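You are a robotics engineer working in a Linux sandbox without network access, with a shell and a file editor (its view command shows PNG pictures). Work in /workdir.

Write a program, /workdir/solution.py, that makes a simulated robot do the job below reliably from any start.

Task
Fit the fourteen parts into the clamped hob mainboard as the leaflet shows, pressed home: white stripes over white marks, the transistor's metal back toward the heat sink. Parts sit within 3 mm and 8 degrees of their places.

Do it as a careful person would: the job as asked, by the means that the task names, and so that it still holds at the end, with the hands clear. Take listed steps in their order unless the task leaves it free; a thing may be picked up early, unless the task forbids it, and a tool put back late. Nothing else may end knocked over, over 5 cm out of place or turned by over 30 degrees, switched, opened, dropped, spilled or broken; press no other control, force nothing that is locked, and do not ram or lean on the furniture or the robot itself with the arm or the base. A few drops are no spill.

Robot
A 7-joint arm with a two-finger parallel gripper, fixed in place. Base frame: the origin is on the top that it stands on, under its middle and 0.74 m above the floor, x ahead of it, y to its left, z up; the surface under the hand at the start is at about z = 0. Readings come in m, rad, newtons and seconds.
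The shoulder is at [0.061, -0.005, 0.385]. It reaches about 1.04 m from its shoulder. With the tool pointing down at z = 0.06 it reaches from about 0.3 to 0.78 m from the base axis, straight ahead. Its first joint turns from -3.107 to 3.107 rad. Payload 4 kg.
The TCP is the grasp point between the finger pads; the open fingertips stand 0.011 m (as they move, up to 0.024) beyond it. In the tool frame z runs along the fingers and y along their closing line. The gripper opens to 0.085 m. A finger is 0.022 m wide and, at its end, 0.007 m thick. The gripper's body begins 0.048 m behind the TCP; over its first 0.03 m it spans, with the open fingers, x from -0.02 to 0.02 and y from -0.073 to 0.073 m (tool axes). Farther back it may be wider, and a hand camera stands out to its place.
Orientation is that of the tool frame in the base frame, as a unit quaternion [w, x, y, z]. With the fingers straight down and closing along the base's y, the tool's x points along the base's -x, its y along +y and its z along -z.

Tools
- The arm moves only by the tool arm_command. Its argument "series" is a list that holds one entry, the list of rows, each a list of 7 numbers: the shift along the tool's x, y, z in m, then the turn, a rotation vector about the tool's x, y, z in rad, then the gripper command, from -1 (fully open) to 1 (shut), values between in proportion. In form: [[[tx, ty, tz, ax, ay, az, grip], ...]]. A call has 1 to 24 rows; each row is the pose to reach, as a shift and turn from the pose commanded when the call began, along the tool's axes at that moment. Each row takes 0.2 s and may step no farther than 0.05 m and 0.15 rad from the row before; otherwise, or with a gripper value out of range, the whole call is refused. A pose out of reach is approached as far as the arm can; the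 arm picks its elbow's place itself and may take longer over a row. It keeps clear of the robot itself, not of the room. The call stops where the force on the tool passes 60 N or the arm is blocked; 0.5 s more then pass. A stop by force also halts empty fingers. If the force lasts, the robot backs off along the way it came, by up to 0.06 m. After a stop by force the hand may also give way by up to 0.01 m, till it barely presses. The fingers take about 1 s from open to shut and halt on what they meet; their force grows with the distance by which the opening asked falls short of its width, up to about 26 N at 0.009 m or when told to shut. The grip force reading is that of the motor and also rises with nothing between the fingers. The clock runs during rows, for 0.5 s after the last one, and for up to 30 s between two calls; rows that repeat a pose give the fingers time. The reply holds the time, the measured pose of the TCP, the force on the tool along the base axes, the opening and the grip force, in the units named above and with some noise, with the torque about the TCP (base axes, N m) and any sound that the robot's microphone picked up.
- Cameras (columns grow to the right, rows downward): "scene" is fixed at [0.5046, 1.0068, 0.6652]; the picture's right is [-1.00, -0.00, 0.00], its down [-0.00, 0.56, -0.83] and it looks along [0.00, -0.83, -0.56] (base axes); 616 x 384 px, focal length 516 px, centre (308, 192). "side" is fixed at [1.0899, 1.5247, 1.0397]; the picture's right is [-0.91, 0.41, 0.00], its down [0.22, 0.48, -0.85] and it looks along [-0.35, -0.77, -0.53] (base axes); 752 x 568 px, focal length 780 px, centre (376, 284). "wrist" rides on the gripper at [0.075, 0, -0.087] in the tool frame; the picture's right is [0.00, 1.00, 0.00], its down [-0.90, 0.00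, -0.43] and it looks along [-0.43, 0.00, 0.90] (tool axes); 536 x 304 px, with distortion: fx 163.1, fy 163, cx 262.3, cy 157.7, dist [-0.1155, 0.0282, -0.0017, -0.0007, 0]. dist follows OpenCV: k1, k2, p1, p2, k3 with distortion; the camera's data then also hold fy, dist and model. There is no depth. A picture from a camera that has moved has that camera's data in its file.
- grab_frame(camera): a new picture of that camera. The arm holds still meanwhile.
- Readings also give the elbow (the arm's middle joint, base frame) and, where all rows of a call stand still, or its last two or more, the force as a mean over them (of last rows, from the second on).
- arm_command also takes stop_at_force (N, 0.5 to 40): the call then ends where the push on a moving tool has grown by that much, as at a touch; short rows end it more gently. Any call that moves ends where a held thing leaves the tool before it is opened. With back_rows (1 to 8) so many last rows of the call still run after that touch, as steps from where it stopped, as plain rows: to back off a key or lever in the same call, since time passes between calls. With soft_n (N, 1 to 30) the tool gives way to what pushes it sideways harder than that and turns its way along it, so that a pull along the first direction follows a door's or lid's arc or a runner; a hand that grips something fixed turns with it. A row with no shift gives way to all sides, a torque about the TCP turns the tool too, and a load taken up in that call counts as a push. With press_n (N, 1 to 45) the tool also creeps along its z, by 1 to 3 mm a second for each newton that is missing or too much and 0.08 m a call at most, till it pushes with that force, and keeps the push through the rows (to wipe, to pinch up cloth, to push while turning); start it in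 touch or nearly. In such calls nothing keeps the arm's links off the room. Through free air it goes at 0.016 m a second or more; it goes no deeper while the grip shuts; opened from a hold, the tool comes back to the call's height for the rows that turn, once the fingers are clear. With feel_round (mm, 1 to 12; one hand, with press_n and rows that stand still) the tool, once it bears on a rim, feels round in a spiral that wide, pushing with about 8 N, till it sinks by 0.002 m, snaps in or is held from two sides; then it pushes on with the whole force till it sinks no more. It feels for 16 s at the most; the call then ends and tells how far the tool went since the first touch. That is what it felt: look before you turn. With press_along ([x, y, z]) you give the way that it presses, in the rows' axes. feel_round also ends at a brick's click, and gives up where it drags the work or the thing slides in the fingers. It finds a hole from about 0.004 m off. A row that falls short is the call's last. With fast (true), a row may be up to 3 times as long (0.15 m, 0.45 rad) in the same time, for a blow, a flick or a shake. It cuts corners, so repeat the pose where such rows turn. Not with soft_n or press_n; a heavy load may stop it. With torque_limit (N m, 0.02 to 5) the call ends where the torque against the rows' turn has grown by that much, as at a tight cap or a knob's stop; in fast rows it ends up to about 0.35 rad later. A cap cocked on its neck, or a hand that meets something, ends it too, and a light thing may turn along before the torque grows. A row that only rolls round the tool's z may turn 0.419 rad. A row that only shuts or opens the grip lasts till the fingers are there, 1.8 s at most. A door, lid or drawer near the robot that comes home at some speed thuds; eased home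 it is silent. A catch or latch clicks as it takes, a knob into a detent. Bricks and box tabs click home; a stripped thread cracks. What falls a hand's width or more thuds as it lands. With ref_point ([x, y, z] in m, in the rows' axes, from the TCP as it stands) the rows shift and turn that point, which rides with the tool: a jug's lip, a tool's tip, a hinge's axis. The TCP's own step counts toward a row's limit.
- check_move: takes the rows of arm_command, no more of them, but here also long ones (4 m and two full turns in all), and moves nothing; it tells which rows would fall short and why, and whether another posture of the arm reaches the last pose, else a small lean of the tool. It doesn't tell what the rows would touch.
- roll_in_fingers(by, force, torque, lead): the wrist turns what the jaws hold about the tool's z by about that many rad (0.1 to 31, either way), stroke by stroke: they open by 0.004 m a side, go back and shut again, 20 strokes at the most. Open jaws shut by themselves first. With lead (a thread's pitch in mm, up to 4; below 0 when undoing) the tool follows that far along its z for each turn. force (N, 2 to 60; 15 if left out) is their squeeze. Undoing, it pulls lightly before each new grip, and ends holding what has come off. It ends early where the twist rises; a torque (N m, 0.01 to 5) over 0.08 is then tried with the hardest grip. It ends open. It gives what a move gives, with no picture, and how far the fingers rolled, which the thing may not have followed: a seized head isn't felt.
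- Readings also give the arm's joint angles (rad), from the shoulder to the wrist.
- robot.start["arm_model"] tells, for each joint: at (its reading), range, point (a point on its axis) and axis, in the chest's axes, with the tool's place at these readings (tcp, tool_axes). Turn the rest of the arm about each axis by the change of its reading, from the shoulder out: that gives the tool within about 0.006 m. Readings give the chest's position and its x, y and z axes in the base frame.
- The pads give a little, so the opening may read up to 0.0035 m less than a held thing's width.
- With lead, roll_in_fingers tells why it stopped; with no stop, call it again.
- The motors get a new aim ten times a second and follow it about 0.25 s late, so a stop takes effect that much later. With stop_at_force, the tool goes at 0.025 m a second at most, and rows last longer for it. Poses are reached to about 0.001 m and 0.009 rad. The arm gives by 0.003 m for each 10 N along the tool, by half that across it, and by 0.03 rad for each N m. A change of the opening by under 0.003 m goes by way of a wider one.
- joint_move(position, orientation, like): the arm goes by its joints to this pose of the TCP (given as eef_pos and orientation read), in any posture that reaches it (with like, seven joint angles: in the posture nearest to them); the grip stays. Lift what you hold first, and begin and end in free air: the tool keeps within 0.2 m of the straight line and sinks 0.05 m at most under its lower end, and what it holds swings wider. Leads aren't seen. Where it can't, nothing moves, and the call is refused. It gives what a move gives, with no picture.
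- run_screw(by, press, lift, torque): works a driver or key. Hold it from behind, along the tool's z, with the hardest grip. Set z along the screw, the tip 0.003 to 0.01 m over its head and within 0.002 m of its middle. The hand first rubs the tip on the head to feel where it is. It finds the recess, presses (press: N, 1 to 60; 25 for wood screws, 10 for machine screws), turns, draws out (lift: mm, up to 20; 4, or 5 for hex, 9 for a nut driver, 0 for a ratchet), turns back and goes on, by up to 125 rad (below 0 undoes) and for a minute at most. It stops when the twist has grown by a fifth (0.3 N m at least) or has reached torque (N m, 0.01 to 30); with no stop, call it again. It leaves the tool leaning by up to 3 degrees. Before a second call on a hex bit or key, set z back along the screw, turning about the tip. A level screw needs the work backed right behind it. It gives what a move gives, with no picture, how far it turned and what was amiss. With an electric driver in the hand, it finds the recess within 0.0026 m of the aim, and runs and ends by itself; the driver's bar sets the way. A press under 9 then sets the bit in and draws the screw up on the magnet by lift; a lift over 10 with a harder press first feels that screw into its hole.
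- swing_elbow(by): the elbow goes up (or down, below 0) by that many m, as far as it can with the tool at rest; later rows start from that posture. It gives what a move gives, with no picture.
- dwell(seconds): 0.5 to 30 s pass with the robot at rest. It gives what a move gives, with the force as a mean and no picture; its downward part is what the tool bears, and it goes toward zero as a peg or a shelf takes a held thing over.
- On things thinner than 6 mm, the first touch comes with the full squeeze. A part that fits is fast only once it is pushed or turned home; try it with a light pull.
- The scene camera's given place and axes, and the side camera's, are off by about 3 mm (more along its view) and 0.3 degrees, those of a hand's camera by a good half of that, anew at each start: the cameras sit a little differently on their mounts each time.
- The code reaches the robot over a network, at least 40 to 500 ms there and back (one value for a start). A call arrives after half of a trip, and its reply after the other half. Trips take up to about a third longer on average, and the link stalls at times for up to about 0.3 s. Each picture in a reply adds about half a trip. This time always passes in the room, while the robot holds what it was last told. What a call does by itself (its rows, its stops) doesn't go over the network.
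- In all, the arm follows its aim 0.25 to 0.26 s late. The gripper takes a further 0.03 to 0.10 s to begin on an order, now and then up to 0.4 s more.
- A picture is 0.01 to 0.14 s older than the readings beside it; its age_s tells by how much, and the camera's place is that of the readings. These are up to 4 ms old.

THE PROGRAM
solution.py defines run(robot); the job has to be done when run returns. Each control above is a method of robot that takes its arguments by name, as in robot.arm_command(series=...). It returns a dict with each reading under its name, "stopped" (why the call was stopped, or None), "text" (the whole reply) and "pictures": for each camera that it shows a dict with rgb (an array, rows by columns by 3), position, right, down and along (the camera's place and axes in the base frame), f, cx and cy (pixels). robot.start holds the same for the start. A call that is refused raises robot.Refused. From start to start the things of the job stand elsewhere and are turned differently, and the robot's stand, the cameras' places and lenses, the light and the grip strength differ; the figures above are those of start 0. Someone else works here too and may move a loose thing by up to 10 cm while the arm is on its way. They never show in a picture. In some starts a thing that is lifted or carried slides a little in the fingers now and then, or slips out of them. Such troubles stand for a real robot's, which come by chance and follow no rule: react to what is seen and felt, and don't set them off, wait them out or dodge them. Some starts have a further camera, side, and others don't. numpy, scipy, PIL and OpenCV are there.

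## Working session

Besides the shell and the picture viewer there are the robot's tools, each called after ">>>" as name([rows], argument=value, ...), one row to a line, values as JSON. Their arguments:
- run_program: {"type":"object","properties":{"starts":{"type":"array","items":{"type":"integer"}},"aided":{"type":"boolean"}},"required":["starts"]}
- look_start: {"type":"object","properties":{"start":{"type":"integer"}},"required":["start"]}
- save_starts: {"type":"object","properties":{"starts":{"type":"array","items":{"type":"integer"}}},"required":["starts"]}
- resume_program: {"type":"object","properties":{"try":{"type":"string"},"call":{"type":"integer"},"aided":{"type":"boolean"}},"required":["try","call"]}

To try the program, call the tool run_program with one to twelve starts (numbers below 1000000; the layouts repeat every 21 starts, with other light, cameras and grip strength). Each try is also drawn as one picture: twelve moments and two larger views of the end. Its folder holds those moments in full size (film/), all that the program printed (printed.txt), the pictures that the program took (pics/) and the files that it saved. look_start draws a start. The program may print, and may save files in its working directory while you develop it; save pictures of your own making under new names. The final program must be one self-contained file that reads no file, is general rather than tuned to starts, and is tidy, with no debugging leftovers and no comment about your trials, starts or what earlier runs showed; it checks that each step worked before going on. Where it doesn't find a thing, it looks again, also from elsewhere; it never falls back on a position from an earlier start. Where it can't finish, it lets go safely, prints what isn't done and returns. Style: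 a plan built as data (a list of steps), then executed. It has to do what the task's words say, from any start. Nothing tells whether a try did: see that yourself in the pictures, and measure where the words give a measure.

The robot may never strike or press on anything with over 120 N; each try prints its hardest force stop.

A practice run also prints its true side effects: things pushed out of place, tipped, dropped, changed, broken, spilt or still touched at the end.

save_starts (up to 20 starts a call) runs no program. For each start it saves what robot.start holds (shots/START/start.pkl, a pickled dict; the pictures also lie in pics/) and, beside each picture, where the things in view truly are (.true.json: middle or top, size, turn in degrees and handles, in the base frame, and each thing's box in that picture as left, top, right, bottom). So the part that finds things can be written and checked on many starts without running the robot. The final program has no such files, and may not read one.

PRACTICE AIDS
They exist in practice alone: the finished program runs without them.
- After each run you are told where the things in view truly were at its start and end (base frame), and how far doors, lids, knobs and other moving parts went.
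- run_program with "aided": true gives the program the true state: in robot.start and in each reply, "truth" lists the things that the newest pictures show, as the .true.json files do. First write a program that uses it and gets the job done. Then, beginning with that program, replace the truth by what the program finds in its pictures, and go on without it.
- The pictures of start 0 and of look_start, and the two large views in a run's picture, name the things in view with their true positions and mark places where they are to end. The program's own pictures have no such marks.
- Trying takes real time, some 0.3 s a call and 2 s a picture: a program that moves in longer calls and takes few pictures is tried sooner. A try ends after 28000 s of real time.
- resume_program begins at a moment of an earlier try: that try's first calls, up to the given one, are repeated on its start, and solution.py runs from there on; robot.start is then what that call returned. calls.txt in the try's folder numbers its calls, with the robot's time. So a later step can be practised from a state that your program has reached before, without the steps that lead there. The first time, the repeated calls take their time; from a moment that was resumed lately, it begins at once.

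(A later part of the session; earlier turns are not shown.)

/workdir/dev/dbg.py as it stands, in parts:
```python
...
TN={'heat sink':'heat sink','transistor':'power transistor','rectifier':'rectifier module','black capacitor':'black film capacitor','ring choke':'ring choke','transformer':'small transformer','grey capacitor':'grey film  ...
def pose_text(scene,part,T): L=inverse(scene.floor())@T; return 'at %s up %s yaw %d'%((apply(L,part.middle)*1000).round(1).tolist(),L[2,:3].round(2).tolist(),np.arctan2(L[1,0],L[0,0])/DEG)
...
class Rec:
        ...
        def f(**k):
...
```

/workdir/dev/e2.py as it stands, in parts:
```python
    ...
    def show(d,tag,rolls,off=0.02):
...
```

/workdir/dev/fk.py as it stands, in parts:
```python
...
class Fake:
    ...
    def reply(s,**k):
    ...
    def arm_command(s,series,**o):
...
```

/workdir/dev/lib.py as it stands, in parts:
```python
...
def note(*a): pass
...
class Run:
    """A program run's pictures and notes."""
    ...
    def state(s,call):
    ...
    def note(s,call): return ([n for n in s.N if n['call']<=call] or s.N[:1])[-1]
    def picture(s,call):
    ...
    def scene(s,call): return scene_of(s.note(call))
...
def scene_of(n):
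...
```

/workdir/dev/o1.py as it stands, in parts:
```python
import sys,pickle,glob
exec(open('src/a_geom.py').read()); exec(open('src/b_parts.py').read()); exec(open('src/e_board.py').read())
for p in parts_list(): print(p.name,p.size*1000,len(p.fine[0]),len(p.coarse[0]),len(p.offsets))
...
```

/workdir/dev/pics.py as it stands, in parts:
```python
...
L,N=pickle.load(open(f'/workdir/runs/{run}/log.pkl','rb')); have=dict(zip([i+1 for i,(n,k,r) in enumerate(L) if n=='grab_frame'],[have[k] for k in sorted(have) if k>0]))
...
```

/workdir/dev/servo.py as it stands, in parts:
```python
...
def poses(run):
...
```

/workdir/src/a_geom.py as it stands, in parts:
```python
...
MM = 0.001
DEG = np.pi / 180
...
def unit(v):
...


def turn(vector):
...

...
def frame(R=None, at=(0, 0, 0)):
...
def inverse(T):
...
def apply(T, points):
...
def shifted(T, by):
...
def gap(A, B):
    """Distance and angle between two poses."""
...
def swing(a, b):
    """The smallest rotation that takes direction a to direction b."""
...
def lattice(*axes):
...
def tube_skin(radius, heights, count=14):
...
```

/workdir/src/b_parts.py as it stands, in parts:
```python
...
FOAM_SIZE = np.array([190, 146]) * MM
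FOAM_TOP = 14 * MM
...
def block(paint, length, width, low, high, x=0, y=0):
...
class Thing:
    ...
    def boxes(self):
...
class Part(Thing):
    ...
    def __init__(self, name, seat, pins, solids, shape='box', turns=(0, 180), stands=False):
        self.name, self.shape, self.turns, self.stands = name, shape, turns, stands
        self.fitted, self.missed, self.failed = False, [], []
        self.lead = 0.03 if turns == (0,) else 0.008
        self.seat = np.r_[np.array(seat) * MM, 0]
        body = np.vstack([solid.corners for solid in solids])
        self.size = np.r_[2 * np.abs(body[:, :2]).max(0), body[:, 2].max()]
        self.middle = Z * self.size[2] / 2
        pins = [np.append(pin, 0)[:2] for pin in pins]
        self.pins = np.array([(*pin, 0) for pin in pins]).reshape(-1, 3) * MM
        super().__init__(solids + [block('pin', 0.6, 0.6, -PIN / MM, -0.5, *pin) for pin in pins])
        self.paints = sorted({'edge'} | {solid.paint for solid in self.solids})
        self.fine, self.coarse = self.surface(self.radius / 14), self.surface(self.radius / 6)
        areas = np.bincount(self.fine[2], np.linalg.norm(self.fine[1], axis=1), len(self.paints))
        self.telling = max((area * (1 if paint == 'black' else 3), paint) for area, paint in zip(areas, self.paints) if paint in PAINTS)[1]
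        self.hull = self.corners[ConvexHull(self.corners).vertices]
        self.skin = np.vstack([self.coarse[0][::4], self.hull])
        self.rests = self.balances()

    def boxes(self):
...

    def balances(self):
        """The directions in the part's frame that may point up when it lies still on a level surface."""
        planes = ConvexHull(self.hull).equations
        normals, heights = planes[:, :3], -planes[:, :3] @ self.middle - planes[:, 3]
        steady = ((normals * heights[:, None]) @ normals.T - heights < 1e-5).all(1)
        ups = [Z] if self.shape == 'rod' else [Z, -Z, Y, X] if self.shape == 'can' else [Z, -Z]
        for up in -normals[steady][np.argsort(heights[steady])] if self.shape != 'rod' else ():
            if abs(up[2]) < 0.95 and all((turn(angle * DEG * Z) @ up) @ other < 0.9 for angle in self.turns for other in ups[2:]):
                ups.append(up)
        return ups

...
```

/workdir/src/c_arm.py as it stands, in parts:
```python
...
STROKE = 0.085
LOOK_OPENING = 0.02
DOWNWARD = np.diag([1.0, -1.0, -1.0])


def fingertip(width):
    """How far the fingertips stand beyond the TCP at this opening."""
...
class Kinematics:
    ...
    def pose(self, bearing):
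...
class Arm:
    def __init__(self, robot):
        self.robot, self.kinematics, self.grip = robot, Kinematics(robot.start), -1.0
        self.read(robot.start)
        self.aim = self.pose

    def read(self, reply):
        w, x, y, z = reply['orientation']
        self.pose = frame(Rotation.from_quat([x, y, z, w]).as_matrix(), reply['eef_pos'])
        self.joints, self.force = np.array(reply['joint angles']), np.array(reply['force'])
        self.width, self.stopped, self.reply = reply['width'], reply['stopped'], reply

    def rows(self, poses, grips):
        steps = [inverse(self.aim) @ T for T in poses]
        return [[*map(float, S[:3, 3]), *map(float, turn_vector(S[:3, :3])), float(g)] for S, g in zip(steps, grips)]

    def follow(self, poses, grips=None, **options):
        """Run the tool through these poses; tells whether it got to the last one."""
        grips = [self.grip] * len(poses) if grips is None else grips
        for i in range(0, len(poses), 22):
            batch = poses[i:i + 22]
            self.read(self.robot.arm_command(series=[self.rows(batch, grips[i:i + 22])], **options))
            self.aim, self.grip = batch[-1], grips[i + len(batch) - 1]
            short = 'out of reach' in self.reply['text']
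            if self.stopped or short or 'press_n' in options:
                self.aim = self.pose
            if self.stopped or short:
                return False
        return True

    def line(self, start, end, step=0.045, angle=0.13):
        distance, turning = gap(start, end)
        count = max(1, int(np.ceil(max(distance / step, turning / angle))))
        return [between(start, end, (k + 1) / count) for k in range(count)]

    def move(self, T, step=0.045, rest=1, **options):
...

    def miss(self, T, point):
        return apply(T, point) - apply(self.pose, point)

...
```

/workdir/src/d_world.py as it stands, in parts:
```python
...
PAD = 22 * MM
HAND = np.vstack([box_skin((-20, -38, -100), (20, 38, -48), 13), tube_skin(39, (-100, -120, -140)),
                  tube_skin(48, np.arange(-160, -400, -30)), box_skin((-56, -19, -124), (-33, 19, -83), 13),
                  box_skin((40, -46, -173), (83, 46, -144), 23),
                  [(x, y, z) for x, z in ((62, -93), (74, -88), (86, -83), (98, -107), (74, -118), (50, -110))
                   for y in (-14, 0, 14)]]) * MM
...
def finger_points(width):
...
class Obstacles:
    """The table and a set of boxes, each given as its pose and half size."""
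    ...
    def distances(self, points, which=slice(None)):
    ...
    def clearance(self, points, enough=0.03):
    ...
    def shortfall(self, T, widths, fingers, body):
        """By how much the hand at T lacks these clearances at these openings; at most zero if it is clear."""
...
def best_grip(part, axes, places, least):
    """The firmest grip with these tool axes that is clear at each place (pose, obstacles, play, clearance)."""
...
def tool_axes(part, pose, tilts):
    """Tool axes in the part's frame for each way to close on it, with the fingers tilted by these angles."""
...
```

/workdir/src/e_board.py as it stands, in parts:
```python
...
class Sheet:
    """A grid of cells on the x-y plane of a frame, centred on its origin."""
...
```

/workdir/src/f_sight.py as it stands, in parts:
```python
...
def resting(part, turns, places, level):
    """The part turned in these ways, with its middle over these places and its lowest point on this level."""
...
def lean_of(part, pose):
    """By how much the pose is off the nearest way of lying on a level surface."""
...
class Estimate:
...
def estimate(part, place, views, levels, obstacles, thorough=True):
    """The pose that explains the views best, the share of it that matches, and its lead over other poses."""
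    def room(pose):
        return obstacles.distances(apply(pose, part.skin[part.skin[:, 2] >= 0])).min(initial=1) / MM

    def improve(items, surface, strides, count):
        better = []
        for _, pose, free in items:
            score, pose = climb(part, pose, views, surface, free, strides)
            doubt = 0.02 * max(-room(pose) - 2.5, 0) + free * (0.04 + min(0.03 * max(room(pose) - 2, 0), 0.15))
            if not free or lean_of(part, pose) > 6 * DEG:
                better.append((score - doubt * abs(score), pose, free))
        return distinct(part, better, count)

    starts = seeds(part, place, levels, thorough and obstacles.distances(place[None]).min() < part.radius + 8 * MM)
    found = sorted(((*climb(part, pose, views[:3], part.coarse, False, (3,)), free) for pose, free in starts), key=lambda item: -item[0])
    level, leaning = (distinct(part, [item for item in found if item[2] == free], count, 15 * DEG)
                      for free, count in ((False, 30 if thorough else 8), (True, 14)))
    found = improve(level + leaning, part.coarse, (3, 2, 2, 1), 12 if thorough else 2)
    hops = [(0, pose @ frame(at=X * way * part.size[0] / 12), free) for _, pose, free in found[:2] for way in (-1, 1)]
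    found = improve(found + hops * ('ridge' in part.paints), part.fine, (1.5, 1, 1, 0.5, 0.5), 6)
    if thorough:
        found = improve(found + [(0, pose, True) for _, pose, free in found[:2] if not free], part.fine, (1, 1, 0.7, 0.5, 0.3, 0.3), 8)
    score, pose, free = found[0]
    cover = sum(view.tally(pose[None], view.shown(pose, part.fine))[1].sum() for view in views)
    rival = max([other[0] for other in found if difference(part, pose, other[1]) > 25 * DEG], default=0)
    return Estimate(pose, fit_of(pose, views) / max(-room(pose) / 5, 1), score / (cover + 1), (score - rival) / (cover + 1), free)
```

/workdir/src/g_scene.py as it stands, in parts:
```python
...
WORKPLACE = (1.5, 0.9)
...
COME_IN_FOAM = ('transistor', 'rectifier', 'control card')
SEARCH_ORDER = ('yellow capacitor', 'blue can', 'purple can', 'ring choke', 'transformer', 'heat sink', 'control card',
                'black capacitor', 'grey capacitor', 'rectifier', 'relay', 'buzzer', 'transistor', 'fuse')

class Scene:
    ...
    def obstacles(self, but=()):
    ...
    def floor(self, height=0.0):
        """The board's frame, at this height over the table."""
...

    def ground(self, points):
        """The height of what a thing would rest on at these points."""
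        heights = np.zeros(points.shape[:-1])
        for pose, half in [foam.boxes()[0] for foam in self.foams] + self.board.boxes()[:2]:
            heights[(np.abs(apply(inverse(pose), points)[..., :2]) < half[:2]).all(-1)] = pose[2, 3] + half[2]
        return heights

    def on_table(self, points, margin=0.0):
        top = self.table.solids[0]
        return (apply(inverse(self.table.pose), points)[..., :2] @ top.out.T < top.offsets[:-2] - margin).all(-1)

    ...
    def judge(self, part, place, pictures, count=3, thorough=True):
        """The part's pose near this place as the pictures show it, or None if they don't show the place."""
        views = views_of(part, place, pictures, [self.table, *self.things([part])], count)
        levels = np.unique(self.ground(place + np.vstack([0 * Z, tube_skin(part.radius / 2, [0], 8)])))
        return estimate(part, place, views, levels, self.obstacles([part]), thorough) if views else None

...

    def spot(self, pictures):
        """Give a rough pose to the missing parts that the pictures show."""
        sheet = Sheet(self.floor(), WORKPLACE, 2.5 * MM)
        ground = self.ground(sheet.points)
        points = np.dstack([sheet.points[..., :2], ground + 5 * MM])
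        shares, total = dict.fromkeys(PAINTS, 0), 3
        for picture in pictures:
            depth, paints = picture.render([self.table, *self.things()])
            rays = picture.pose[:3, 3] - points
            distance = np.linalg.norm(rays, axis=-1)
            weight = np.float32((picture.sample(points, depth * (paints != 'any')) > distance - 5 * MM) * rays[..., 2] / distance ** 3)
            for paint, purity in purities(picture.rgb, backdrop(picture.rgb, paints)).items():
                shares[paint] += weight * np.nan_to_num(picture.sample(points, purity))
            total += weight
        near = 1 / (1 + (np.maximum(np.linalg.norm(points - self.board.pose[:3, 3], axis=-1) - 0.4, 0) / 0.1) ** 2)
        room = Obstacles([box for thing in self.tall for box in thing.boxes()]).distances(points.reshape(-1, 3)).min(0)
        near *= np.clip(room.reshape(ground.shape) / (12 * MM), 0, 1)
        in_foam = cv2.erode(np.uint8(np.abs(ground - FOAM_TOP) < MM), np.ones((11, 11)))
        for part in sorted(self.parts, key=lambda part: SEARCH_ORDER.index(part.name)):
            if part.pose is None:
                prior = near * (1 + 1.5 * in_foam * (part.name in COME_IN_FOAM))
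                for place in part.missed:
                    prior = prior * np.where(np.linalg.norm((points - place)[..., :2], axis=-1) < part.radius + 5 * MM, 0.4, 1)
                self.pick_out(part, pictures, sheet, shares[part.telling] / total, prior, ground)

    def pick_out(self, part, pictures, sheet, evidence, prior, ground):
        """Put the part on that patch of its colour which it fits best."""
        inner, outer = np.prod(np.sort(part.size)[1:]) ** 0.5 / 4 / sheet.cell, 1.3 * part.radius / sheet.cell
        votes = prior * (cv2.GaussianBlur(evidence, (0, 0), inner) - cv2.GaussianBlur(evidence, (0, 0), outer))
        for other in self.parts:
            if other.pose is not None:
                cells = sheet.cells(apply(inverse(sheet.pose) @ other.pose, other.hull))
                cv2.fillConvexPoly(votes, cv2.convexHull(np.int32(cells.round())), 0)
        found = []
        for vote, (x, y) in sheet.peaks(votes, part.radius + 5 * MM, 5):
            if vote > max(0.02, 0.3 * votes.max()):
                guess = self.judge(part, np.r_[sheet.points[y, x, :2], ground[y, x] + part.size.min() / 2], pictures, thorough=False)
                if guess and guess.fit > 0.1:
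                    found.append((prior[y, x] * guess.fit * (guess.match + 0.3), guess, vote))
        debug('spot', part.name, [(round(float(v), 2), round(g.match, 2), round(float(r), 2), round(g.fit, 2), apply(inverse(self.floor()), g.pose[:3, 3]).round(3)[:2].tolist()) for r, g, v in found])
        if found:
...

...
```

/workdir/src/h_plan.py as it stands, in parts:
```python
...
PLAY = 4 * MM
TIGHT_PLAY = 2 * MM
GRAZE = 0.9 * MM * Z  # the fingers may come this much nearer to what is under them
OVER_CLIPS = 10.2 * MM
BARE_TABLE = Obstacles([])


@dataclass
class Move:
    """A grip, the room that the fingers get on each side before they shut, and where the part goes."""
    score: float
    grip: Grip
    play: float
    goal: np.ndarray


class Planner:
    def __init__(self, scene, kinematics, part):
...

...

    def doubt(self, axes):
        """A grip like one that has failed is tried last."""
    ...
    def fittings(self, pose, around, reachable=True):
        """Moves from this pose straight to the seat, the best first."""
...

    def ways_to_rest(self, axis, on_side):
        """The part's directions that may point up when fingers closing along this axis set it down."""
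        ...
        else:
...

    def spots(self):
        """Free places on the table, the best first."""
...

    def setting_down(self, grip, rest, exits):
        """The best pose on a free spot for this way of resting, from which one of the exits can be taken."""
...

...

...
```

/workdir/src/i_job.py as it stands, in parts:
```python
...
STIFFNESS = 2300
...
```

```bash
cd /workdir && cat > /tmp/q.py <<'E'
exec(open('/workdir/dev/lib.py').read())
R=Run('012_start10'); S=R.scene(64); T,w=R.state(64); F=inverse(S.floor())
print((F@T).round(3),w, R.L[63][2]['text'][:300])
for p in S.parts:
    if p.pose is not None:
        o=Obstacles(p.boxes()); d=o.distances(apply(T,HAND))[0]; f=o.distances(apply(T,finger_points(w)))[0]
        t=R.note(64)['truth'].get(TN[p.name])
        if min(d.min(),f.min())<0.04: print(p.name,pose_text(S,p,p.pose),'hand',round(d.min()*1000,1),HAND[d.argmin()]*1000,'fing',round(f.min()*1000,1),finger_points(w)[f.argmin()]*1000,(apply(p.pose,p.centre)-t['centre'])*1000,t['tilt'])
o=S.obstacles(); print(o.clearance(apply(T,HAND)),o.clearance(apply(T,finger_points(w))))
for i in (63,64,65): print(R.L[i-1][2]['wrist_torque'],R.L[i-1][2]['force'])
E
python3 /tmp/q.py; python3 dev/pics.py 012_start10 52,54,62,76 0 0 536 304 1.3 2
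```

```text
[[ 0.486  0.653 -0.581  0.207]
 [ 0.42  -0.757 -0.5    0.09 ]
 [-0.766 -0.001 -0.643  0.035]
 [ 0.     0.     0.     1.   ]] 0.0236 time: 193.9
eef_pos: [0.4564, -0.1411, 0.0346]
orientation: [0.31, -0.616, 0.664, 0.287]
force: [-0.4, 0.1, -0.3]
wrist_torque: [-0.04, 0.03, -0.03]
width: 0.0236
grasp_force: 0.1
joint angles: [-0.785, 1.25, 0.002, 1.447, -0.675, 1.197, -0.356]
elbow: [0.3372, -0.2865, 0.5155]
joints allow a turn a
blue can at [195.1, 79.9, 7.4] up [-0.25, -0.97, 0.0] yaw -49 hand 62.2 [ 10.   0. -48.] fing 2.7 [11.     11.8    19.9037] [ 1.1041 -1.4747  0.4515] 90
0.022037798164035408 0.0027370477835634245
[0.01, 0.0, -0.03] [-0.3, -0.1, 0.4]
[-0.04, 0.03, -0.03] [-0.4, 0.1, -0.3]
[-0.02, 0.03, 0.03] [-0.8, 0.0, 0.3]
```

View /workdir/v/a.png

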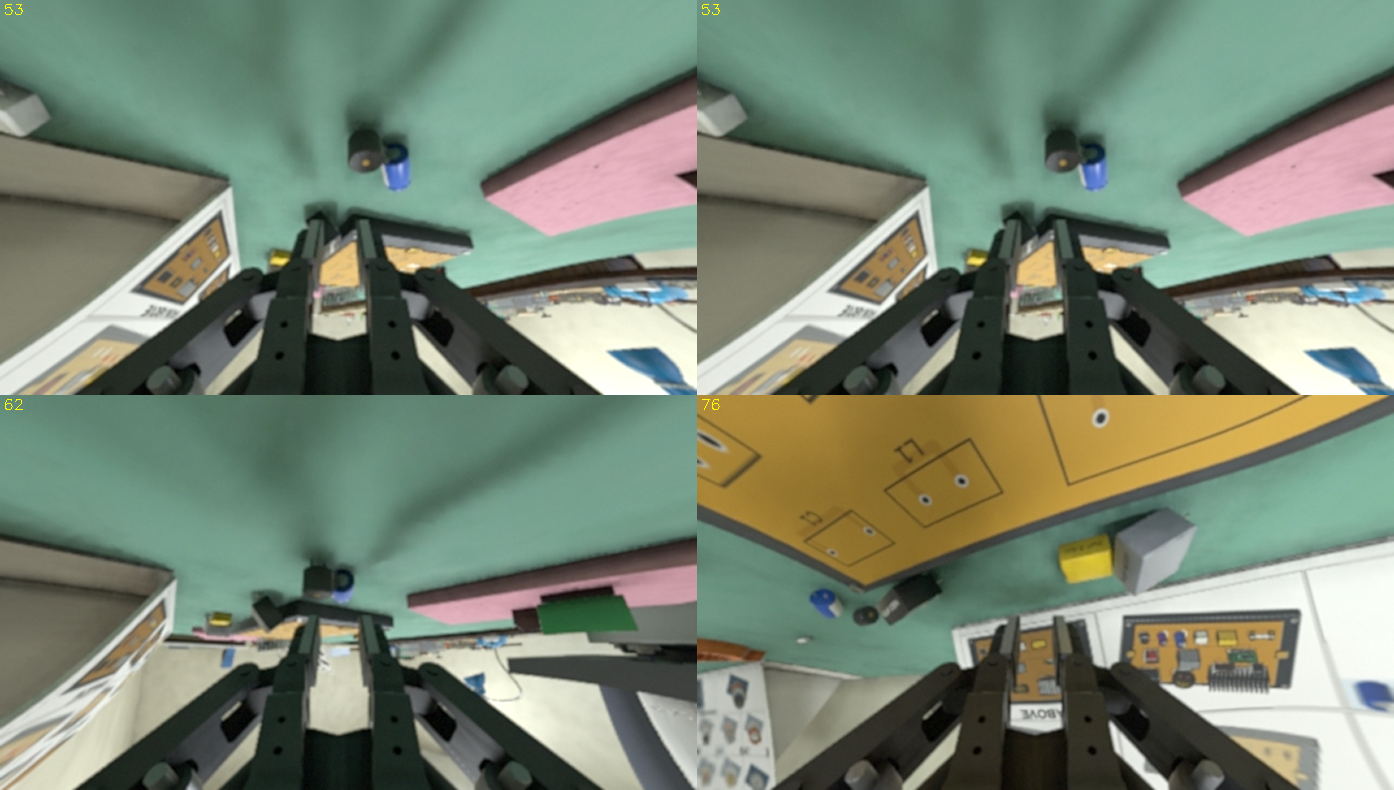

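```bash
cd /workdir && for r in runs/01[012]_*; do echo $(basename $r) $(grep -m1 "   errors" $r/debug.txt | cut -c1-330) $(grep -m1 SURVEY $r/debug.txt); done; grep " spot " runs/012_start10/debug.txt | head -14 | cut -c1-200; cat src/e_board.py | head -120
```

```text
010_start0
010_start1
010_start10
010_start15
010_start3
010_start5
010_start7
010_start9
011_start0 #46 errors [('transistor', 'ERR [-414.4, -419.9, 6.2] dy'), ('buzzer', 'ERR [237.2, 404.6, 13.4] dya')] #46 SURVEY 117.5 10 [] 12
011_start12 #43 errors [] #43 SURVEY 105.4 10 [] 68
011_start4 #47 errors [] #47 SURVEY 104.7 10 [] 52
012_start0 #45 errors [] #45 SURVEY 116.2 10 [] 12
012_start10 #47 errors [('heat sink', 'ERR [-9.0, -2.1, -5.5] dyaw '), ('transistor', 'ERR [-112.6, -54.4, 5.5] dya'), ('buzzer', 'ERR [328.5, 447.8, 13.1] dya')] #47 SURVEY 113.7 10 [] 11
012_start9 #48 errors [('ring choke', 'ERR [-4.0, -32.6, -9.0] dyaw')] #48 SURVEY 103.4 10 [] 46
#47 spot yellow capacitor [(0.46, 0.49, 0.29, 0.36, [-0.009, 0.123]), (0.25, 0.57, 0.22, 0.25, [-0.068, -0.21]), (0.14, 0.48, 0.2, 0.26, [-0.057, -0.222])]
#47 spot blue can [(0.49, 0.74, 0.61, 0.58, [0.185, 0.072])]
#47 spot purple can [(0.25, 0.56, 0.45, 0.52, [-0.251, -0.21])]
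#47 spot ring choke [(0.3, 0.51, 0.39, 0.48, [-0.082, -0.206]), (0.15, 0.27, 0.11, 0.36, [0.487, 0.047]), (0.1, 0.35, 0.09, 0.35, [0.533, 0.092]), (0.1, 0.37, 0.14, 0.39, [0.496, 0.035])]
#47 spot transformer [(0.29, 0.43, 0.26, 0.36, [0.015, -0.133]), (0.15, 0.2, 0.05, 0.19, [0.49, 0.049]), (0.15, 0.16, 0.04, 0.18, [0.484, 0.058]), (0.1, 0.2, 0.04, 0.17, [0.495, 0.079]), (0.1, 0.15, 0
#47 spot heat sink [(0.28, 0.01, 0.08, 0.28, [-0.057, 0.105]), (0.25, -0.09, 0.04, 0.21, [0.112, 0.066]), (0.23, 0.45, 0.29, 0.38, [-0.192, -0.052]), (0.21, 0.47, 0.26, 0.33, [-0.199, -0.041])]
#47 spot control card [(0.33, 0.46, 0.91, 0.48, [0.304, -0.029])]
#47 spot black capacitor [(0.34, 0.48, 0.29, 0.37, [0.107, 0.077]), (0.2, -0.38, -0.01, 0.15, [-0.349, 0.03])]
#47 spot grey capacitor [(0.47, 0.63, 0.48, 0.52, [-0.042, 0.124]), (0.25, 0.04, 0.06, 0.18, [0.168, 0.256]), (0.22, 0.31, 0.09, 0.15, [0.107, 0.083])]
#47 spot rectifier [(0.81, 0.54, 1.02, 0.48, [0.277, -0.076]), (0.34, -0.07, 0.1, 0.17, [-0.344, 0.025])]
#47 spot relay [(0.49, 0.92, 0.83, 0.68, [0.176, 0.257]), (0.4, -0.0, 0.07, 0.23, [0.365, 0.123]), (0.3, 0.22, 0.07, 0.14, [-0.034, 0.12]), (0.25, 0.4, 0.12, 0.17, [0.097, 0.089])]
#47 spot buzzer [(0.32, 0.28, 0.23, 0.41, [-0.345, 0.021]), (0.27, 0.3, 0.18, 0.31, [0.204, 0.104]), (0.24, 0.35, 0.12, 0.18, [-0.217, -0.02])]
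#47 spot transistor [(0.26, 0.31, 0.15, 0.24, [0.199, 0.094]), (0.24, 0.48, 0.21, 0.27, [-0.226, -0.026])]
#47 spot fuse [(0.47, 0.84, 0.68, 0.6, [0.364, 0.125]), (0.32, 0.02, 0.04, 0.12, [0.168, 0.265]), (0.31, 0.37, 0.17, 0.25, [-0.039, 0.122])]


# ---------------------------------------------------------------- pictures and the board

TABLE_GREEN = np.array([78, 116, 100], np.float32)
PAINTS = {  # colour beside that green, and the spreads of hue and of brightness
    'black': ((27, 27, 26), 0.045, 0.7), 'grey': ((80, 83, 84), 0.02, 0.55), 'white': ((135, 137, 130), 0.02, 0.55),
    'metal': ((80, 83, 77), 0.035, 0.6), 'brown': ((31, 24, 22), 0.04, 0.6), 'yellow': ((144, 123, 30), 0.05, 0.5),
    'copper': ((88, 60, 20), 0.09, 0.5), 'red': ((105, 35, 29), 0.08, 0.5), 'green': ((24, 62, 31), 0.07, 0.5),
    'brass': ((85, 68, 31), 0.07, 0.5), 'purple': ((68, 41, 94), 0.05, 0.5), 'blue': ((32, 54, 110), 0.06, 0.5),
}
BACKDROPS = {
    'table': ((60, 89, 76), 0.012, 0.55), 'pink': ((135, 92, 102), 0.02, 0.45), 'orange': ((142, 104, 42), 0.04, 0.4),
    'slate': ((52, 54, 55), 0.025, 0.6), 'shade': ((44, 34, 36), 0.035, 0.6),
}
STRAY = 0.15


def likeness(colours, paint):
    """How much likelier these colours are under this paint than any colour is; STRAY stands for all that it misses."""
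    if paint not in PAINTS | BACKDROPS:
        return np.ones(colours.shape[:-1], np.float32)
    colour, hue, brightness = (PAINTS | BACKDROPS)[paint]
    level = np.maximum(colours @ unit(colour).astype(np.float32), 1)
    spread = hue + 1.2 / level
    misfit = ((colours ** 2).sum(-1) / level ** 2 - 1) / spread ** 2 + (np.log(level / np.linalg.norm(colour)) / brightness) ** 2
    return STRAY + 0.15 / (spread ** 2 * brightness) / (1 + np.maximum(misfit, 0) / 5) ** 4


def contrast(likely, otherwise):
    return np.tanh(0.3 * np.log(likely / otherwise))


def purities(colours, behind):
    """For each paint, how far these colours may be taken for it rather than for another paint or the backdrop."""
    likely = {paint: likeness(colours, paint) for paint in PAINTS}
    best = np.maximum(np.max(list(likely.values()), 0) / 4, behind)
    return {paint: np.maximum(value - behind, 0) / (value + best) for paint, value in likely.items()}


def white_balance(rgb):
    """The gains that bring the table in this picture to its standard green."""
    pixels = rgb.reshape(-1, 3).astype(np.float32)
    red, green, blue = pixels.T
    greenish = (green > 1.25 * red) & (green < 2 * red) & (green > 0.95 * blue) & (green < 1.5 * blue) & (green > 45)
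    return TABLE_GREEN / np.median(pixels[greenish], 0) if greenish.sum() > 2000 else np.ones(3, np.float32)


@functools.lru_cache
def pixel_rays(shape, focal, centre, distortion):
    pixels = np.stack(np.meshgrid(np.arange(shape[1]), np.arange(shape[0])), -1).astype(float)
    matrix = np.array([[focal[0], 0, centre[0]], [0, focal[1], centre[1]], [0, 0, 1]])
    flat = cv2.undistortPointsIter(pixels.reshape(-1, 1, 2), matrix, np.array(distortion), None, None, (1, 30, 0))
    rays = np.dstack([flat.reshape(*shape, 2), np.ones(shape)])
    return (rays / np.linalg.norm(rays, axis=-1, keepdims=True)).astype(np.float32)


class Picture:
    def __init__(self, data, gains, hand=None):
        self.rgb, self.hand = (data['rgb'] * gains).astype(np.float32), [hand] if hand else []
        axes = Rotation.from_matrix(np.stack([data['right'], data['down'], data['along']], 1)).as_matrix()
        self.given = self.pose = frame(axes, data['position'])
        self.focal, self.centre = (data['f'], data.get('fy', data['f'])), (data['cx'], data['cy'])
        self.distortion = tuple(map(float, data.get('dist', np.zeros(5))))
        self.rays = pixel_rays(self.rgb.shape[:2], self.focal, self.centre, self.distortion)

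    def mounted(self, mount):
        """Correct the camera's given place by a shift and a turn in its own axes."""
        self.pose = self.given @ frame(turn(mount[3:]), mount[:3])
        return self

    def pixels(self, x, y, z):
        """The columns and rows of points given in the camera's axes."""
        ahead = (z > 0) & (x * x + y * y < 7 * z * z)
        x, y = (value / np.where(ahead, z, np.inf) for value in (x, y))
        k1, k2, p1, p2, k3 = self.distortion
        r2 = x * x + y * y
        gain = 1 + r2 * (k1 + r2 * (k2 + r2 * k3)) + 2 * (p1 * y + p2 * x)
        return (np.where(ahead, (x * gain + p2 * r2) * self.focal[0] + self.centre[0], -100),
                (y * gain + p1 * r2) * self.focal[1] + self.centre[1])

    def project(self, points):
        return np.stack(self.pixels(*np.moveaxis(apply(inverse(self.pose), points), -1, 0)), -1)

    def sample(self, points, image=None):
        """The picture's values at a grid of points in the room; not a number where it doesn't show them."""
        pixels = self.project(points).astype(np.float32)
        values = cv2.remap(self.rgb if image is None else image.astype(np.float32), pixels, None, cv2.INTER_LINEAR)
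        values[((pixels < 2) | (pixels > np.array(self.rgb.shape[1::-1]) - 3)).any(-1)] = np.nan
        return values

    def render(self, things, window=np.s_[:, :]):
        """The depths and the paints that these things and the hand would show."""
        eye, rays = self.pose[:3, 3], self.rays[window] @ self.pose[:3, :3].T.astype(np.float32)
        shape, rays = rays.shape[:2], rays.reshape(-1, 3)
        depth, paints = np.full(len(rays), 9, np.float32), np.full(len(rays), 'any', 'U6')
        for thing in [*things, *self.hand]:
            toward = apply(thing.pose, thing.centre) - eye
            reach = toward @ toward - thing.radius ** 2
            near = np.flatnonzero(rays @ toward > (np.sqrt(reach) if reach > 0 else -np.inf))
            if len(near):
                hits = thing.cast(apply(inverse(thing.pose), eye), rays[near] @ thing.pose[:3, :3])
                first = hits.min(0) < depth[near]
                depth[near[first]] = hits.min(0)[first]
                paints[near[first]] = np.array([solid.paint for solid in thing.solids])[hits[:, first].argmin(0)]
        return depth.reshape(shape), paints.reshape(shape)


class Sheet:
    """A grid of cells on the x-y plane of a frame, centred on its origin."""

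    def __init__(self, pose, size, cell):
        self.pose, self.cell = pose, cell
        self.count = np.round(np.array(size) / cell).astype(int)
        self.points = self.place(np.stack(np.meshgrid(*map(np.arange, self.count)), -1))

    def local(self, cells):
        return (np.asarray(cells) - (self.count - 1) / 2) * self.cell

    def place(self, cells):
```

```bash
cd /workdir && sed -n 120,175p src/e_board.py; cat dev/fk.py; cat > dev/sv.py <<'E'
exec(open('/workdir/dev/lib.py').read())
from multiprocessing import Pool
def one(name):
    R=Run(name); n=[n for n in R.N if n['kind']=='survey'][0]; S=scene_of(n); pics=[R.picture(m[0]) for m in n['pics']][-10:]
    tr=[t for _,_,r in R.L[:n['call']] for t in r.get('truth',[]) if 'pink' in t['name']]; o=[]
    for f in S.foams:
        t=min(tr,key=lambda t:np.linalg.norm(f.pose[:2,3]-t['centre'][:2])); o.append(((f.pose[:2,3]-t['centre'][:2])*1000).round(1).tolist()+[round((np.arctan2(f.pose[1,0],f.pose[0,0])/DEG-t['yaw']+90)%180-90,1)])
    for p in S.parts: p.pose=None
    S.spot(pics)
    return name,o,[(p.name,None if p.pose is None else round(1000*e)) for p in S.parts if TN[p.name] in n['truth'] and (p.pose is None or (e:=np.linalg.norm(apply(p.pose,p.centre)-n['truth'][TN[p.name]]['centre']))>0.008)]
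with Pool(2) as pool:
    for o in pool.imap(one,[d.split('/')[-1] for a in sys.argv[1:] for d in sorted(glob.glob(f'/workdir/runs/{a}*'))]): print(*o,flush=True)
E
sed -i "s/'relay', 'buzzer', 'transistor', 'fuse')/'relay', 'transistor', 'buzzer', 'fuse')/" src/g_scene.py; python3 dev/sv.py 011 012
```

```text
    def place(self, cells):
        return self.local(cells) @ self.pose[:3, :2].T + self.pose[:3, 3]

    def cells(self, local):
        return np.asarray(local)[..., :2] / self.cell + (self.count - 1) / 2

    def peaks(self, votes, apart, count):
        """The highest votes and their cells, this far apart."""
        votes, found = votes.copy(), []
        for _ in range(count):
            _, vote, _, cell = cv2.minMaxLoc(votes)
            found.append((vote, cell))
            cv2.circle(votes, cell, int(apart / self.cell), -1, -1)
        return found

    def rectangles(self, evidence, size, rim, yaws, count=1):
        """Rectangles of this size with the most evidence inside and the least on a rim round them: (vote, pose)."""
        votes, half = [], np.array(size) / 2
        reach = int((np.linalg.norm(half) + rim) / self.cell)
        grid = np.stack(np.meshgrid(*[np.arange(-reach, reach + 1) * self.cell] * 2), -1)
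        for yaw in yaws:
            beyond = (np.abs(grid @ turn(yaw * Z)[:2, :2]) - half).max(-1)
            kernel = np.clip(-2 * beyond / self.cell, -1, 1) * (beyond < rim) * np.where(beyond < -rim, 0.3, 1)
            kernel = (kernel / np.abs(kernel).sum()).astype(np.float32)
            votes.append(cv2.filter2D(evidence.astype(np.float32), -1, kernel, borderType=cv2.BORDER_CONSTANT))
        best = np.argmax(votes, 0)
        return [(vote, frame(self.pose[:3, :3] @ turn(yaws[best[y, x]] * Z), self.place((x, y))))
                for vote, (x, y) in self.peaks(np.max(votes, 0), min(size), count)]


def find_rectangles(evidence, around, span, size, count=1, yaws=np.arange(-90, 90, 5) * DEG):
    """Seek rectangles in the plane of a frame, roughly and then finely; the best come first."""
    sheet, found = Sheet(around, span, 5 * MM), []
    for _, pose in sheet.rectangles(evidence(sheet.points), size, 15 * MM, yaws, count):
        close = Sheet(pose, np.add(size, 0.06), MM)
        found += close.rectangles(evidence(close.points), size, 6 * MM, np.arange(-4, 4.1, 0.5) * DEG)
    return sorted(found, key=lambda item: -item[0])


def boards_in(picture, around, span):
    """Orange rectangles of the board's size, as (vote, pose), turned so that the white marks are in front."""
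    def orange(points):
        red, green, blue = np.moveaxis(picture.sample(points), -1, 0)
        return np.where((red > green) & (green > 1.4 * blue) & (red > 45), 1, np.where(np.isnan(red), 0, -1))

    found = []
    for vote, pose in find_rectangles(orange, frame(at=(*around[:2], BOARD_TOP)), (span, span), BOARD_SIZE, 3):
        blue = np.nan_to_num(picture.sample(Sheet(pose, (0.216, 0.132), MM).points)[..., 2])
        backwards = blue[14:34, 130:172].mean() < blue[::-1, ::-1][14:34, 130:172].mean()
        found.append((vote, pose @ frame(turn(np.pi * backwards * Z))))
    return found


def holes_in(picture, board, holes, loose):
    """The numbers and pixels of the board's holes that this picture shows."""
    sheet = Sheet(board, (0.24, 0.13), 0.25 * MM)
exec(open('/workdir/dev/lib.py').read())
from multiprocessing import Pool
class Fake:
    class Refused(Exception): pass
    def __init__(s,i):
        s.start=pickle.load(open(f'/workdir/shots/{i}/start.pkl','rb')); s.kin=Kinematics(s.start); s.q=np.array(s.start['joint angles'])
        w,x,y,z=s.start['orientation']; s.T=frame(Rotation.from_quat([x,y,z,w]).as_matrix(),s.start['eef_pos']); s.w=0.085; s.block=0; s.t=0; s.n=dict(jump=0,elbow=0)
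    def reply(s,**k):
        x,y,z,w=Rotation.from_matrix(s.T[:3,:3]).as_quat()
        return dict(dict(time=round(s.t),eef_pos=s.T[:3,3].tolist(),orientation=[w,x,y,z],force=[0,0,0],width=s.w,stopped=None,text='',**{'joint angles':s.q}),**k)
    def arm_command(s,series,**o):
        T0=s.T; last=np.eye(4); assert 1<=len(series[0])<=24
        for r in series[0]:
            S=frame(turn(r[3:6]),r[:3]); d,a=gap(last,S); assert d<=0.05 and a<=0.15,(d,a); last=S
            q=s.kin.track(s.q,[T0@S]); s.t+=0.2
            if q is None: s.n['short']=s.n.get('short',0)+1; return s.reply(text='out of reach')
            s.q=q; s.T=T0@S; s.w=max((1-r[6])/2*STROKE,s.block if r[6]==1 else 0)
            if r[6]<1: s.block=0
        s.t+=0.8
        if 'press_n' in o: s.T=shifted(s.T,-0.0*Z); return s.reply(heard='snap')
        return s.reply()
    def swing_elbow(s,by):
        s.n['elbow']+=1; P=s.kin.postures(s.T)
        if P:
            q=min(P,key=lambda p:np.abs(p[1]-s.q)[4:].max()*2-p[0])[1]
            if np.abs(q-s.q).max()<1.5: s.q=q
        return s.reply()
    def joint_move(s,position,orientation,like):
        w,x,y,z=orientation; s.T=frame(Rotation.from_quat([x,y,z,w]).as_matrix(),position); s.q=np.array(like); s.n['jump']+=1; return s.reply()
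def one(run):
    global debug,print
    log=[]; debug=lambda *a: log.append(a); print=lambda *a: log.append(('P',)+a)
    n=int(run.split('start')[1]); F=Fake(n); J=Job(F); S=J.scene
    try: st=pickle.load(open(run+'/scene.pkl','rb'))
    except Exception: st=None
    board,mount=pickle.load(open(run+'/cal.pkl','rb')); est=pickle.load(open(run+'/est.pkl','rb'))
    S.board.pose=board; S.level=board[2,3]-BOARD_TOP
    for p in S.parts: p.pose=est.get(p.name)
    if st is None:
        L=load(run); Ps=[e['P'].mounted(mount) for e in L if e['tag'] in('b0','cal','survey')]; S.map_out(Ps); S.find_clutter(Ps)
        pickle.dump((S.table,S.foams,S.tall,S.clutter),open(run+'/scene.pkl','wb'))
    else: S.table,S.foams,S.tall,S.clutter=st
    def inspect(p):
        return Estimate(p.pose,1,1,0.0 if p.name=='buzzer' else 0.1,lean_of(p,p.pose)>6*DEG)
    J.inspect=inspect; J.picture=lambda *a:None; S.match=lambda *a:1
    pk=J.pick
    def pick(p,m):
        J.arm.open_to(0.02); F.block=0
        oo=J.arm.open_to
        def ot(w,wait=0):
            if w==0: F.block=m.grip.width
            oo(w,wait)
        J.arm.open_to=ot
        try: return pk(p,m)
        finally: J.arm.open_to=oo
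    J.pick=pick
    sd=J.set_down
    def set_down(p,h,pose): sd(p,h,pose); p.pose=pose; J.arm.rise(0.012)
    J.set_down=set_down
    out=[]
    for p in S.parts:
        if p.pose is None: out.append(p.name+':-'); continue
        t=time.time(); k=len(log); keep=p.pose
        for i in range(4):
            try: J.advance(p)
            except Trouble as e:
                log.append(('T',str(e)))
                if p.pose is None: break
            if p.fitted: break
        if not p.fitted: p.pose=S.seats(p)[0]; p.fitted=True; log.append(('T','FAILED '+pose_text(S,p,keep)))
        d=''
        for a in log[k:]:
            if a[0]=='move': d+=('' if a[1]==p.name else a[1])+('s' if a[2]=='set_down' else 'F')+('%.1f'%a[4])+('t%d'%(a[6]*1000) if a[6]<PLAY else '')+('z' if abs(a[7][0][2])>0.5 else '')+' '
            if a[0]=='T': d+='<'+a[1]+'>'
        out.append(f'{p.name[:5]}:{d.strip()}'+(f'({time.time()-t:.0f}s)' if time.time()-t>25 else ''))
    pickle.dump(log,open(f'v/fk{n}.pkl','wb'))
    return f'{n%21} {F.n} '+' | '.join(out)
runs=RUNS if sys.argv[1]=='all' else [r for r in RUNS if r.split('start')[1] in sys.argv[1].split(',')]
with Pool(2) as pool:
    for o in pool.imap(one,runs): sys.stdout.write(o+'\n'); sys.stdout.flush()
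011_start0 [[-2.0, 0.1, -0.0], [-0.5, -0.2, -0.5]] []
011_start12 [[0.3, 1.5, -0.1], [1.2, -0.4, 0.4]] []
011_start4 [[-2.6, 0.6, 0.9], [1.5, 0.1, -0.1]] []
012_start0 [[-2.3, -0.1, -0.0], [-0.7, -0.5, -0.5]] []
012_start10 [[-0.2, -0.6, -1.1], [1.6, 1.1, -1.1]] [('heat sink', 11)]
012_start9 [[-0.3, 0.4, -0.2], [-0.6, 2.4, 0.8]] [('ring choke', 34)]
```

```bash
cd /workdir && cat > /tmp/q.py <<'E'
exec(open('/workdir/dev/lib.py').read())
import re
seen={}
for name in ('012_start9','011_start0','011_start4','011_start12'):
    R=Run(name)
    for n,k,r in R.L:
        if r.get('stopped'): seen.setdefault(re.sub(r'[-\d.]+','#',r['stopped']),[]).append(r['stopped'])
        if r.get('heard'): seen.setdefault(str(r['heard']),[]).append(str(r['heard']))
for k,v in seen.items(): print(len(v),v[0][:330]); 
print([v[:12] and [re.findall(r'[-\d.]+\d',x) for x in v[:14]] for k,v in seen.items() if 'changed' in k])
print(Run('012_start9').L[233][2]['text'])
E
python3 /tmp/q.py
```

```text
19 stopped in row 3: the held thing left the tool; the commanded pose is now the measured one
179 stopped in row 4: the force on the tool changed by as much as was asked; the commanded pose now lies on the row's line, as far along as the tool got
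14 stopped in row 3: it sank and bears again, or is held from two sides; the commanded pose is now the measured one
29 snap
5 pop
3 thud
[[[], [], [], [], [], [], [], [], [], [], [], [], [], []]]
time: 486.6
eef_pos: [0.4554, 0.0399, 0.0542]
orientation: [-0.271, 0.368, 0.883, 0.11]
force: [0.3, -0.3, 0.1]
wrist_torque: [0.03, 0.01, 0.12]
width: 0.0359
grasp_force: 30.8
joint angles: [-0.213, 1.08, -0.091, 1.55, -0.3, 1.026, 2.726]
elbow: [0.4226, -0.0861, 0.5809]
joints allow a turn about the tool's z of: [6.283, -1.396]
chest position: [-0.0001, -0.0, 0.3848]
chest axes: [[1.0, 0.0, 0.0], [0.0, 1.0, 0.0], [0.0, 0.0, 1.0]]
stopped in row 2: the force on the tool changed by as much as was asked; the commanded pose now lies on the row's line, as far along as the tool got
```

```bash
cd /workdir && mkdir -p old/src4 && cp src/*.py old/src4/ && python3 - <<'E'
import re
def sub(f,a,b,n=1):
    s=open(f).read(); assert s.count(a)>=1,(f,a); open(f,'w').write(s.replace(a,b,n))
def between(f,a,b,new):
    s=open(f).read(); i=s.index(a); j=s.index(b,i) if b else len(s); open(f,'w').write(s[:i]+new+s[j:])

# ---- parts
sub('src/b_parts.py',"        self.fitted, self.missed, self.failed = False, [], []\n",
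"        self.fitted, self.doubted, self.lost_at = False, False, None\n        self.missed, self.failed, self.rested = [], [], []\n")
sub('src/b_parts.py','''    def balances(self):''','''    def lose(self, place):
        self.pose, self.fitted, self.lost_at = None, False, place

    def balances(self):''')

# ---- arm
f='src/c_arm.py'
sub(f,"LOOK_OPENING = 0.02\n","LOOK_OPENING = 0.02\nSTIFFNESS = 2300\n")
sub(f,"        self.robot, self.kinematics, self.grip = robot, Kinematics(robot.start), -1.0\n","        self.robot, self.kinematics, self.grip, self.snapped = robot, Kinematics(robot.start), -1.0, False\n")
sub(f,"np.array(reply['joint angles']), np.array(reply['force'])\n","np.array(reply['joint angles']), np.array(reply.get('mean force', reply['force']))\n")
sub(f,"reply['width'], reply['stopped'], reply\n","""reply['width'], reply['stopped'], reply
        heard = str(reply.get('heard'))
        self.snapped = (self.snapped or 'snap' in heard) and heard.rfind('pop') <= heard.rfind('snap')
""")
between(f,"    def follow(","    def line(",'''    def follow(self, poses, grips=None, **options):
        """Run the tool through these poses; tells whether it got to the last one."""
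        grips = [self.grip] * len(poses) if grips is None else grips
        for i in range(0, len(poses), 22):
            batch, width = poses[i:i + 22], self.width
            self.read(self.robot.arm_command(series=[self.rows(batch, grips[i:i + 22])], **options))
            self.aim, self.grip = batch[-1], grips[i + len(batch) - 1]
            short = 'out of reach' in self.reply['text']
            if self.stopped or short or 'press_n' in options:
                self.aim = self.pose
            if 'left the tool' in str(self.stopped) and (self.grip < 1 or abs(self.width - width) < 2 * MM):
                k = i + int(np.argmin([np.dot(gap(T, self.pose), (1, 0.2)) for T in batch]))
                onto = self.line(self.aim, poses[k])
                return self.follow(onto + poses[k + 1:], [grips[k]] * len(onto) + grips[k + 1:], **options)
            if self.stopped or short:
                return False
        return True

''')
sub(f,'''    def miss(self''','''    def ease_off(self, push=0.0):
        """Give way to the forces on the tool, but for this push downward."""
        for _ in range(4):
            excess = self.force - push * Z
            if np.abs(excess).max() < 0.9:
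                break
            self.move(shifted(self.aim, excess * (np.abs(excess) > 0.7) / STIFFNESS), rest=2)

    def press(self, force, rows=7, **options):
        """Push straight down; tells whether something has snapped home."""
        self.follow([self.aim] * rows, press_n=force, press_along=(-self.aim[2, :3]).tolist(), **options)
        return self.snapped

    def miss(self''')

# ---- scene
f='src/g_scene.py'
between(f,"    def ground(","    def on_table(",'''    def ground(self, points, but=None):
        """The height of what a thing would rest on at these points."""
        heights = np.zeros(points.shape[:-1])
        fitted = [part for part in self.parts if part.fitted and part is not but]
        for pose, half in self.board.boxes()[:2] + [thing.boxes()[0] for thing in self.foams + fitted]:
            heights[(np.abs(apply(inverse(pose), points)[..., :2]) < half[:2]).all(-1)] = pose[2, 3] + half[2]
        return heights

''')
sub(f,"tube_skin(part.radius / 2, [0], 8)])))","tube_skin(part.radius / 2, [0], 8)]), part))")
sub(f,'''    def spot(self, pictures):
        """Give a rough pose to the missing parts that the pictures show."""
        sheet = Sheet(self.floor(), WORKPLACE, 2.5 * MM)
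''','''    def spot(self, pictures, parts, least=0.1, around=None, span=WORKPLACE):
        """Give a rough pose to those of these parts that the pictures show where nothing known stands."""
        sheet = Sheet(self.floor() if around is None else frame(at=around * (1, 1, 0)), span, 2.5 * MM)
''')
between(f,"        for part in sorted(self.parts, key=lambda part: SEARCH_ORDER","        inner, outer",'''        for part in sorted(parts, key=lambda part: SEARCH_ORDER.index(part.name)):
            prior = near * (1 + 1.5 * in_foam * (part.name in COME_IN_FOAM))
            for place in part.missed:
                prior = prior * np.where(np.linalg.norm((points - place)[..., :2], axis=-1) < part.radius + 5 * MM, 0.4, 1)
            self.pick_out(part, pictures, sheet, shares[part.telling] / total, prior, ground, least)

    def pick_out(self, part, pictures, sheet, evidence, prior, ground, least):
        """Put the part on that patch of its colour which it fits best."""
''')
sub(f,"            if other.pose is not None:\n                cells","            if other.pose is not None and not other.fitted:\n                cells")
sub(f,"if guess and guess.fit > 0.1:","if guess and guess.fit > least and guess.match > 2 * least - 0.3:")

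# ---- sight
f='src/f_sight.py'
sub(f,"    found = improve(level + leaning, part.coarse,","""    known = [(0, part.pose, lean_of(part, part.pose) > 6 * DEG)] if thorough and part.pose is not None else []
    found = improve(level + leaning + [item for item in known if item[2]], part.coarse,""")

# ---- planner
f='src/h_plan.py'
sub(f,"BARE_TABLE = Obstacles([])\n","BARE_TABLE = Obstacles([])\nFOAM_EDGE = Obstacles([(frame(at=0.1 * Y), (0.1, 0.1, FOAM_TOP))])\n")
sub(f,"class Planner:",'''@dataclass
class Rest:
    """A way for a part to rest: its pose at a site, what stands round it there, and the moves that fit it from there."""
    pose: np.ndarray
    around: Obstacles
    exits: list
    worth: float


class Planner:''')
between(f,"    def ways_to_rest(","    def spots(",'''    def slants(self):
        """The part's directions that may point up when it leans on a foam block's edge."""
        part = self.part
        angle = (58 if part.size[1] < 8 * MM else 42) * DEG
        return [np.array([0, side * np.cos(angle), np.sin(angle)]) for side in (1, -1)
                if part.shape in ('box', 'ring') and not part.stands and part.size[2] * np.sin(angle) > FOAM_TOP + 2 * MM]

    def ways_to_rest(self, axis, on_side):
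        """The part's directions that may point up when fingers closing along this axis set it down."""
        part, up = self.part, self.part.pose[2, :3]
        if part.shape == 'rod':
            return [unit(up * (0, 1, 1))]
        if part.shape == 'can':
            sides = tube_skin(1, [0], 8) if abs(axis[2]) > 0.5 else [np.cross(Z, axis), np.cross(axis, Z)]
        else:
            sides = [Y, -Y] + [X, -X] * int(part.shape == 'box' and (abs(up[0]) > 0.6 or part.size[1] > 0.01)) + self.slants()
        ends = [-Z] * int(part.shape == 'can' or up[2] < -0.6 or abs(up[0]) > 0.6) + [Z] * int(part.stands and up[2] > 0.6)
        return [way for way in [*sides, *ends * (not on_side)] if abs(way @ axis) < 0.1]

    def rest(self, up):
        """The part set down with this direction up, on the bare table or leaning on an edge that runs along x."""
        part, R, propped = self.part, swing(up, Z), 0.3 < up[2] < 0.95
        pose = resting(part, (turn(np.pi * (propped and R[1, 2] < 0) * Z) @ R)[None], np.zeros(3), 0)[0]
        if propped:
            points = apply(pose, part.fine[0])
            pose = shifted(pose, -Y * points[points[:, 2] < FOAM_TOP, 1].max())
        around = FOAM_EDGE if propped else BARE_TABLE
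        exits = self.fittings(pose, around, False)
        leads_on = up[2] < -0.9 if part.shape == 'can' else abs(up[1]) > 0.9 and bool(self.slants())
        worth = 0.5 * exits[0].score - 1.8 * propped - abs(up[0]) * (part.shape == 'box') if exits else -1.5 if leads_on else -4
        return Rest(pose, around, exits, worth - 2 * sum(up @ other > 0.95 for other in part.rested))

    def edges(self):
        """Free sites along the foam blocks' edges, with y pointing into the block."""
        scene, sites = self.scene, []
        for foam, quarter, along in itertools.product(scene.foams, range(4), (0, 0.025, -0.025, 0.045, -0.045)):
            out = FOAM_SIZE[1 - quarter % 2] / 2
            site = foam.pose @ frame(turn(quarter * 90 * DEG * Z)) @ frame(at=(along, -out, -FOAM_TOP))
            room = scene.obstacles([self.part, foam]).distances(apply(site, [(0, -0.012, 0.01), (0, 0.012, 0.025)])).min()
            if room > self.part.radius + 0.012 and scene.on_table(site[:3, 3], 0.07):
                sites.append(site)
        return sites

''')
between(f,"    def setting_down(",None,'''    def setting_down(self, grip, rest):
        """The best free place for this way of resting, from which one of its exits can be taken."""
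        def room(pose, grip):
            return self.obstacles.shortfall(shifted(pose @ grip.hand, 3 * MM * Z), [min(grip.width + 0.02, STROKE)], 3 * MM, 6 * MM) <= 0

        found = []
        groups = [self.edges()] if rest.around is FOAM_EDGE else [[frame(turn(yaw * DEG * Z), spot) for yaw in range(0, 360, 30)] for spot in self.spots()]
        for number, sites in enumerate(groups):
            for pose in (site @ rest.pose for site in sites):
                ease = self.ease(pose, grip.hand[:3, :3])
                if ease > 0.15 and room(pose, grip):
                    distance, turning = gap(pose, self.part.pose)
                    onward = [move.score + 5 * after for move in rest.exits[:4]
                              if (after := self.ease(pose, move.grip.hand[:3, :3])) > 0.15 and room(pose, move.grip)]
                    if onward or not rest.exits:
                        found.append((3 * ease + max(onward, default=0) - 0.15 * turning - distance - 0.03 * number, pose))
            if found and number >= 9:
                break
        return max(found, key=lambda item: item[0])[1] if found else None

    def staging(self, on_side=False):
        """The best move that sets the part down elsewhere, so that it can be fitted from there."""
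        part, options, rests = self.part, [], {}
        for axes, tilt in tool_axes(part, part.pose, (0, 15, -15, 30, -30, 42, -42, -50, -58)):
            ease = self.ease(part.pose, axes)
            for up in self.ways_to_rest(axes[:, 1], on_side) if ease > 0 else ():
                lean = np.arccos(np.clip(-axes[:, 2] @ up, -1, 1))
                if lean < 59 * DEG:
                    key = tuple(up.round(1))
                    rest = rests[key] = rests.get(key) or self.rest(up)
                    score = rest.worth + 3 * ease - (tilt * DEG) ** 2 - lean ** 2 - 2.5 * abs(axes[2, 1]) - self.doubt(axes)
                    options.append((score, axes, rest))
        options.sort(key=lambda option: -option[0])
        for play, clear, least in ((PLAY, 1.5 * MM, 1.5 * MM), (TIGHT_PLAY, 0.7 * MM, 0.8 * MM), (MM, -0.7 * MM, 0.6 * MM)):
            grips, counts = [], dict.fromkeys(map(id, rests.values()), 0)
            for score, axes, rest in options:
                if len(grips) < 12 and counts[id(rest)] < 5:
                    places = [(shifted(part.pose, GRAZE * clear / (1.5 * MM)), self.obstacles, play, clear), (rest.pose, rest.around, PLAY, MM)]
                    if grip := best_grip(part, axes, places, least):
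                        grips.append((score + 0.7 * grip.hold - 2 * (grip.width > 0.06), grip, rest))
                        counts[id(rest)] += 1
            for score, grip, rest in sorted(grips, key=lambda item: -item[0]):
                goal = self.setting_down(grip, rest)
                if goal is not None:
                    return Move(score, grip, play, goal)
        return None

    def pressing(self, seat):
        """The tool's pose with the shut fingertips on top of the part at this seat, and the point that bears on it."""
        part, options = self.part, []
        for yaw, lean in lattice((90, -90, 0, 180), (0, 8, -8, 16, -16, 26, -26)):
            axes = turn(yaw * DEG * Z) @ DOWNWARD @ turn(lean * DEG * Y)
            tip = np.array([-np.sign(axes[2, 0].round(3)) * PAD / 2 * (part.shape in ('box', 'can')), 0, fingertip(0)])
            tool = seat @ frame(axes, part.size[2] * Z - axes @ tip)
            lack = self.obstacles.shortfall(tool, [0], 1.2 * MM, 5 * MM)
            ease = min(self.kinematics.ease(tool), self.kinematics.ease(shifted(tool, 0.04 * Z)), 0.3)
            options.append((ease - 0.004 * abs(lean) - 0.05 * (yaw in (0, 180)) - 300 * max(lack, 0), tool, tip))
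        return [option[1:] for option in sorted(options, key=lambda option: -option[0])[:2]]
''')
E
```

```text
(no output)
```

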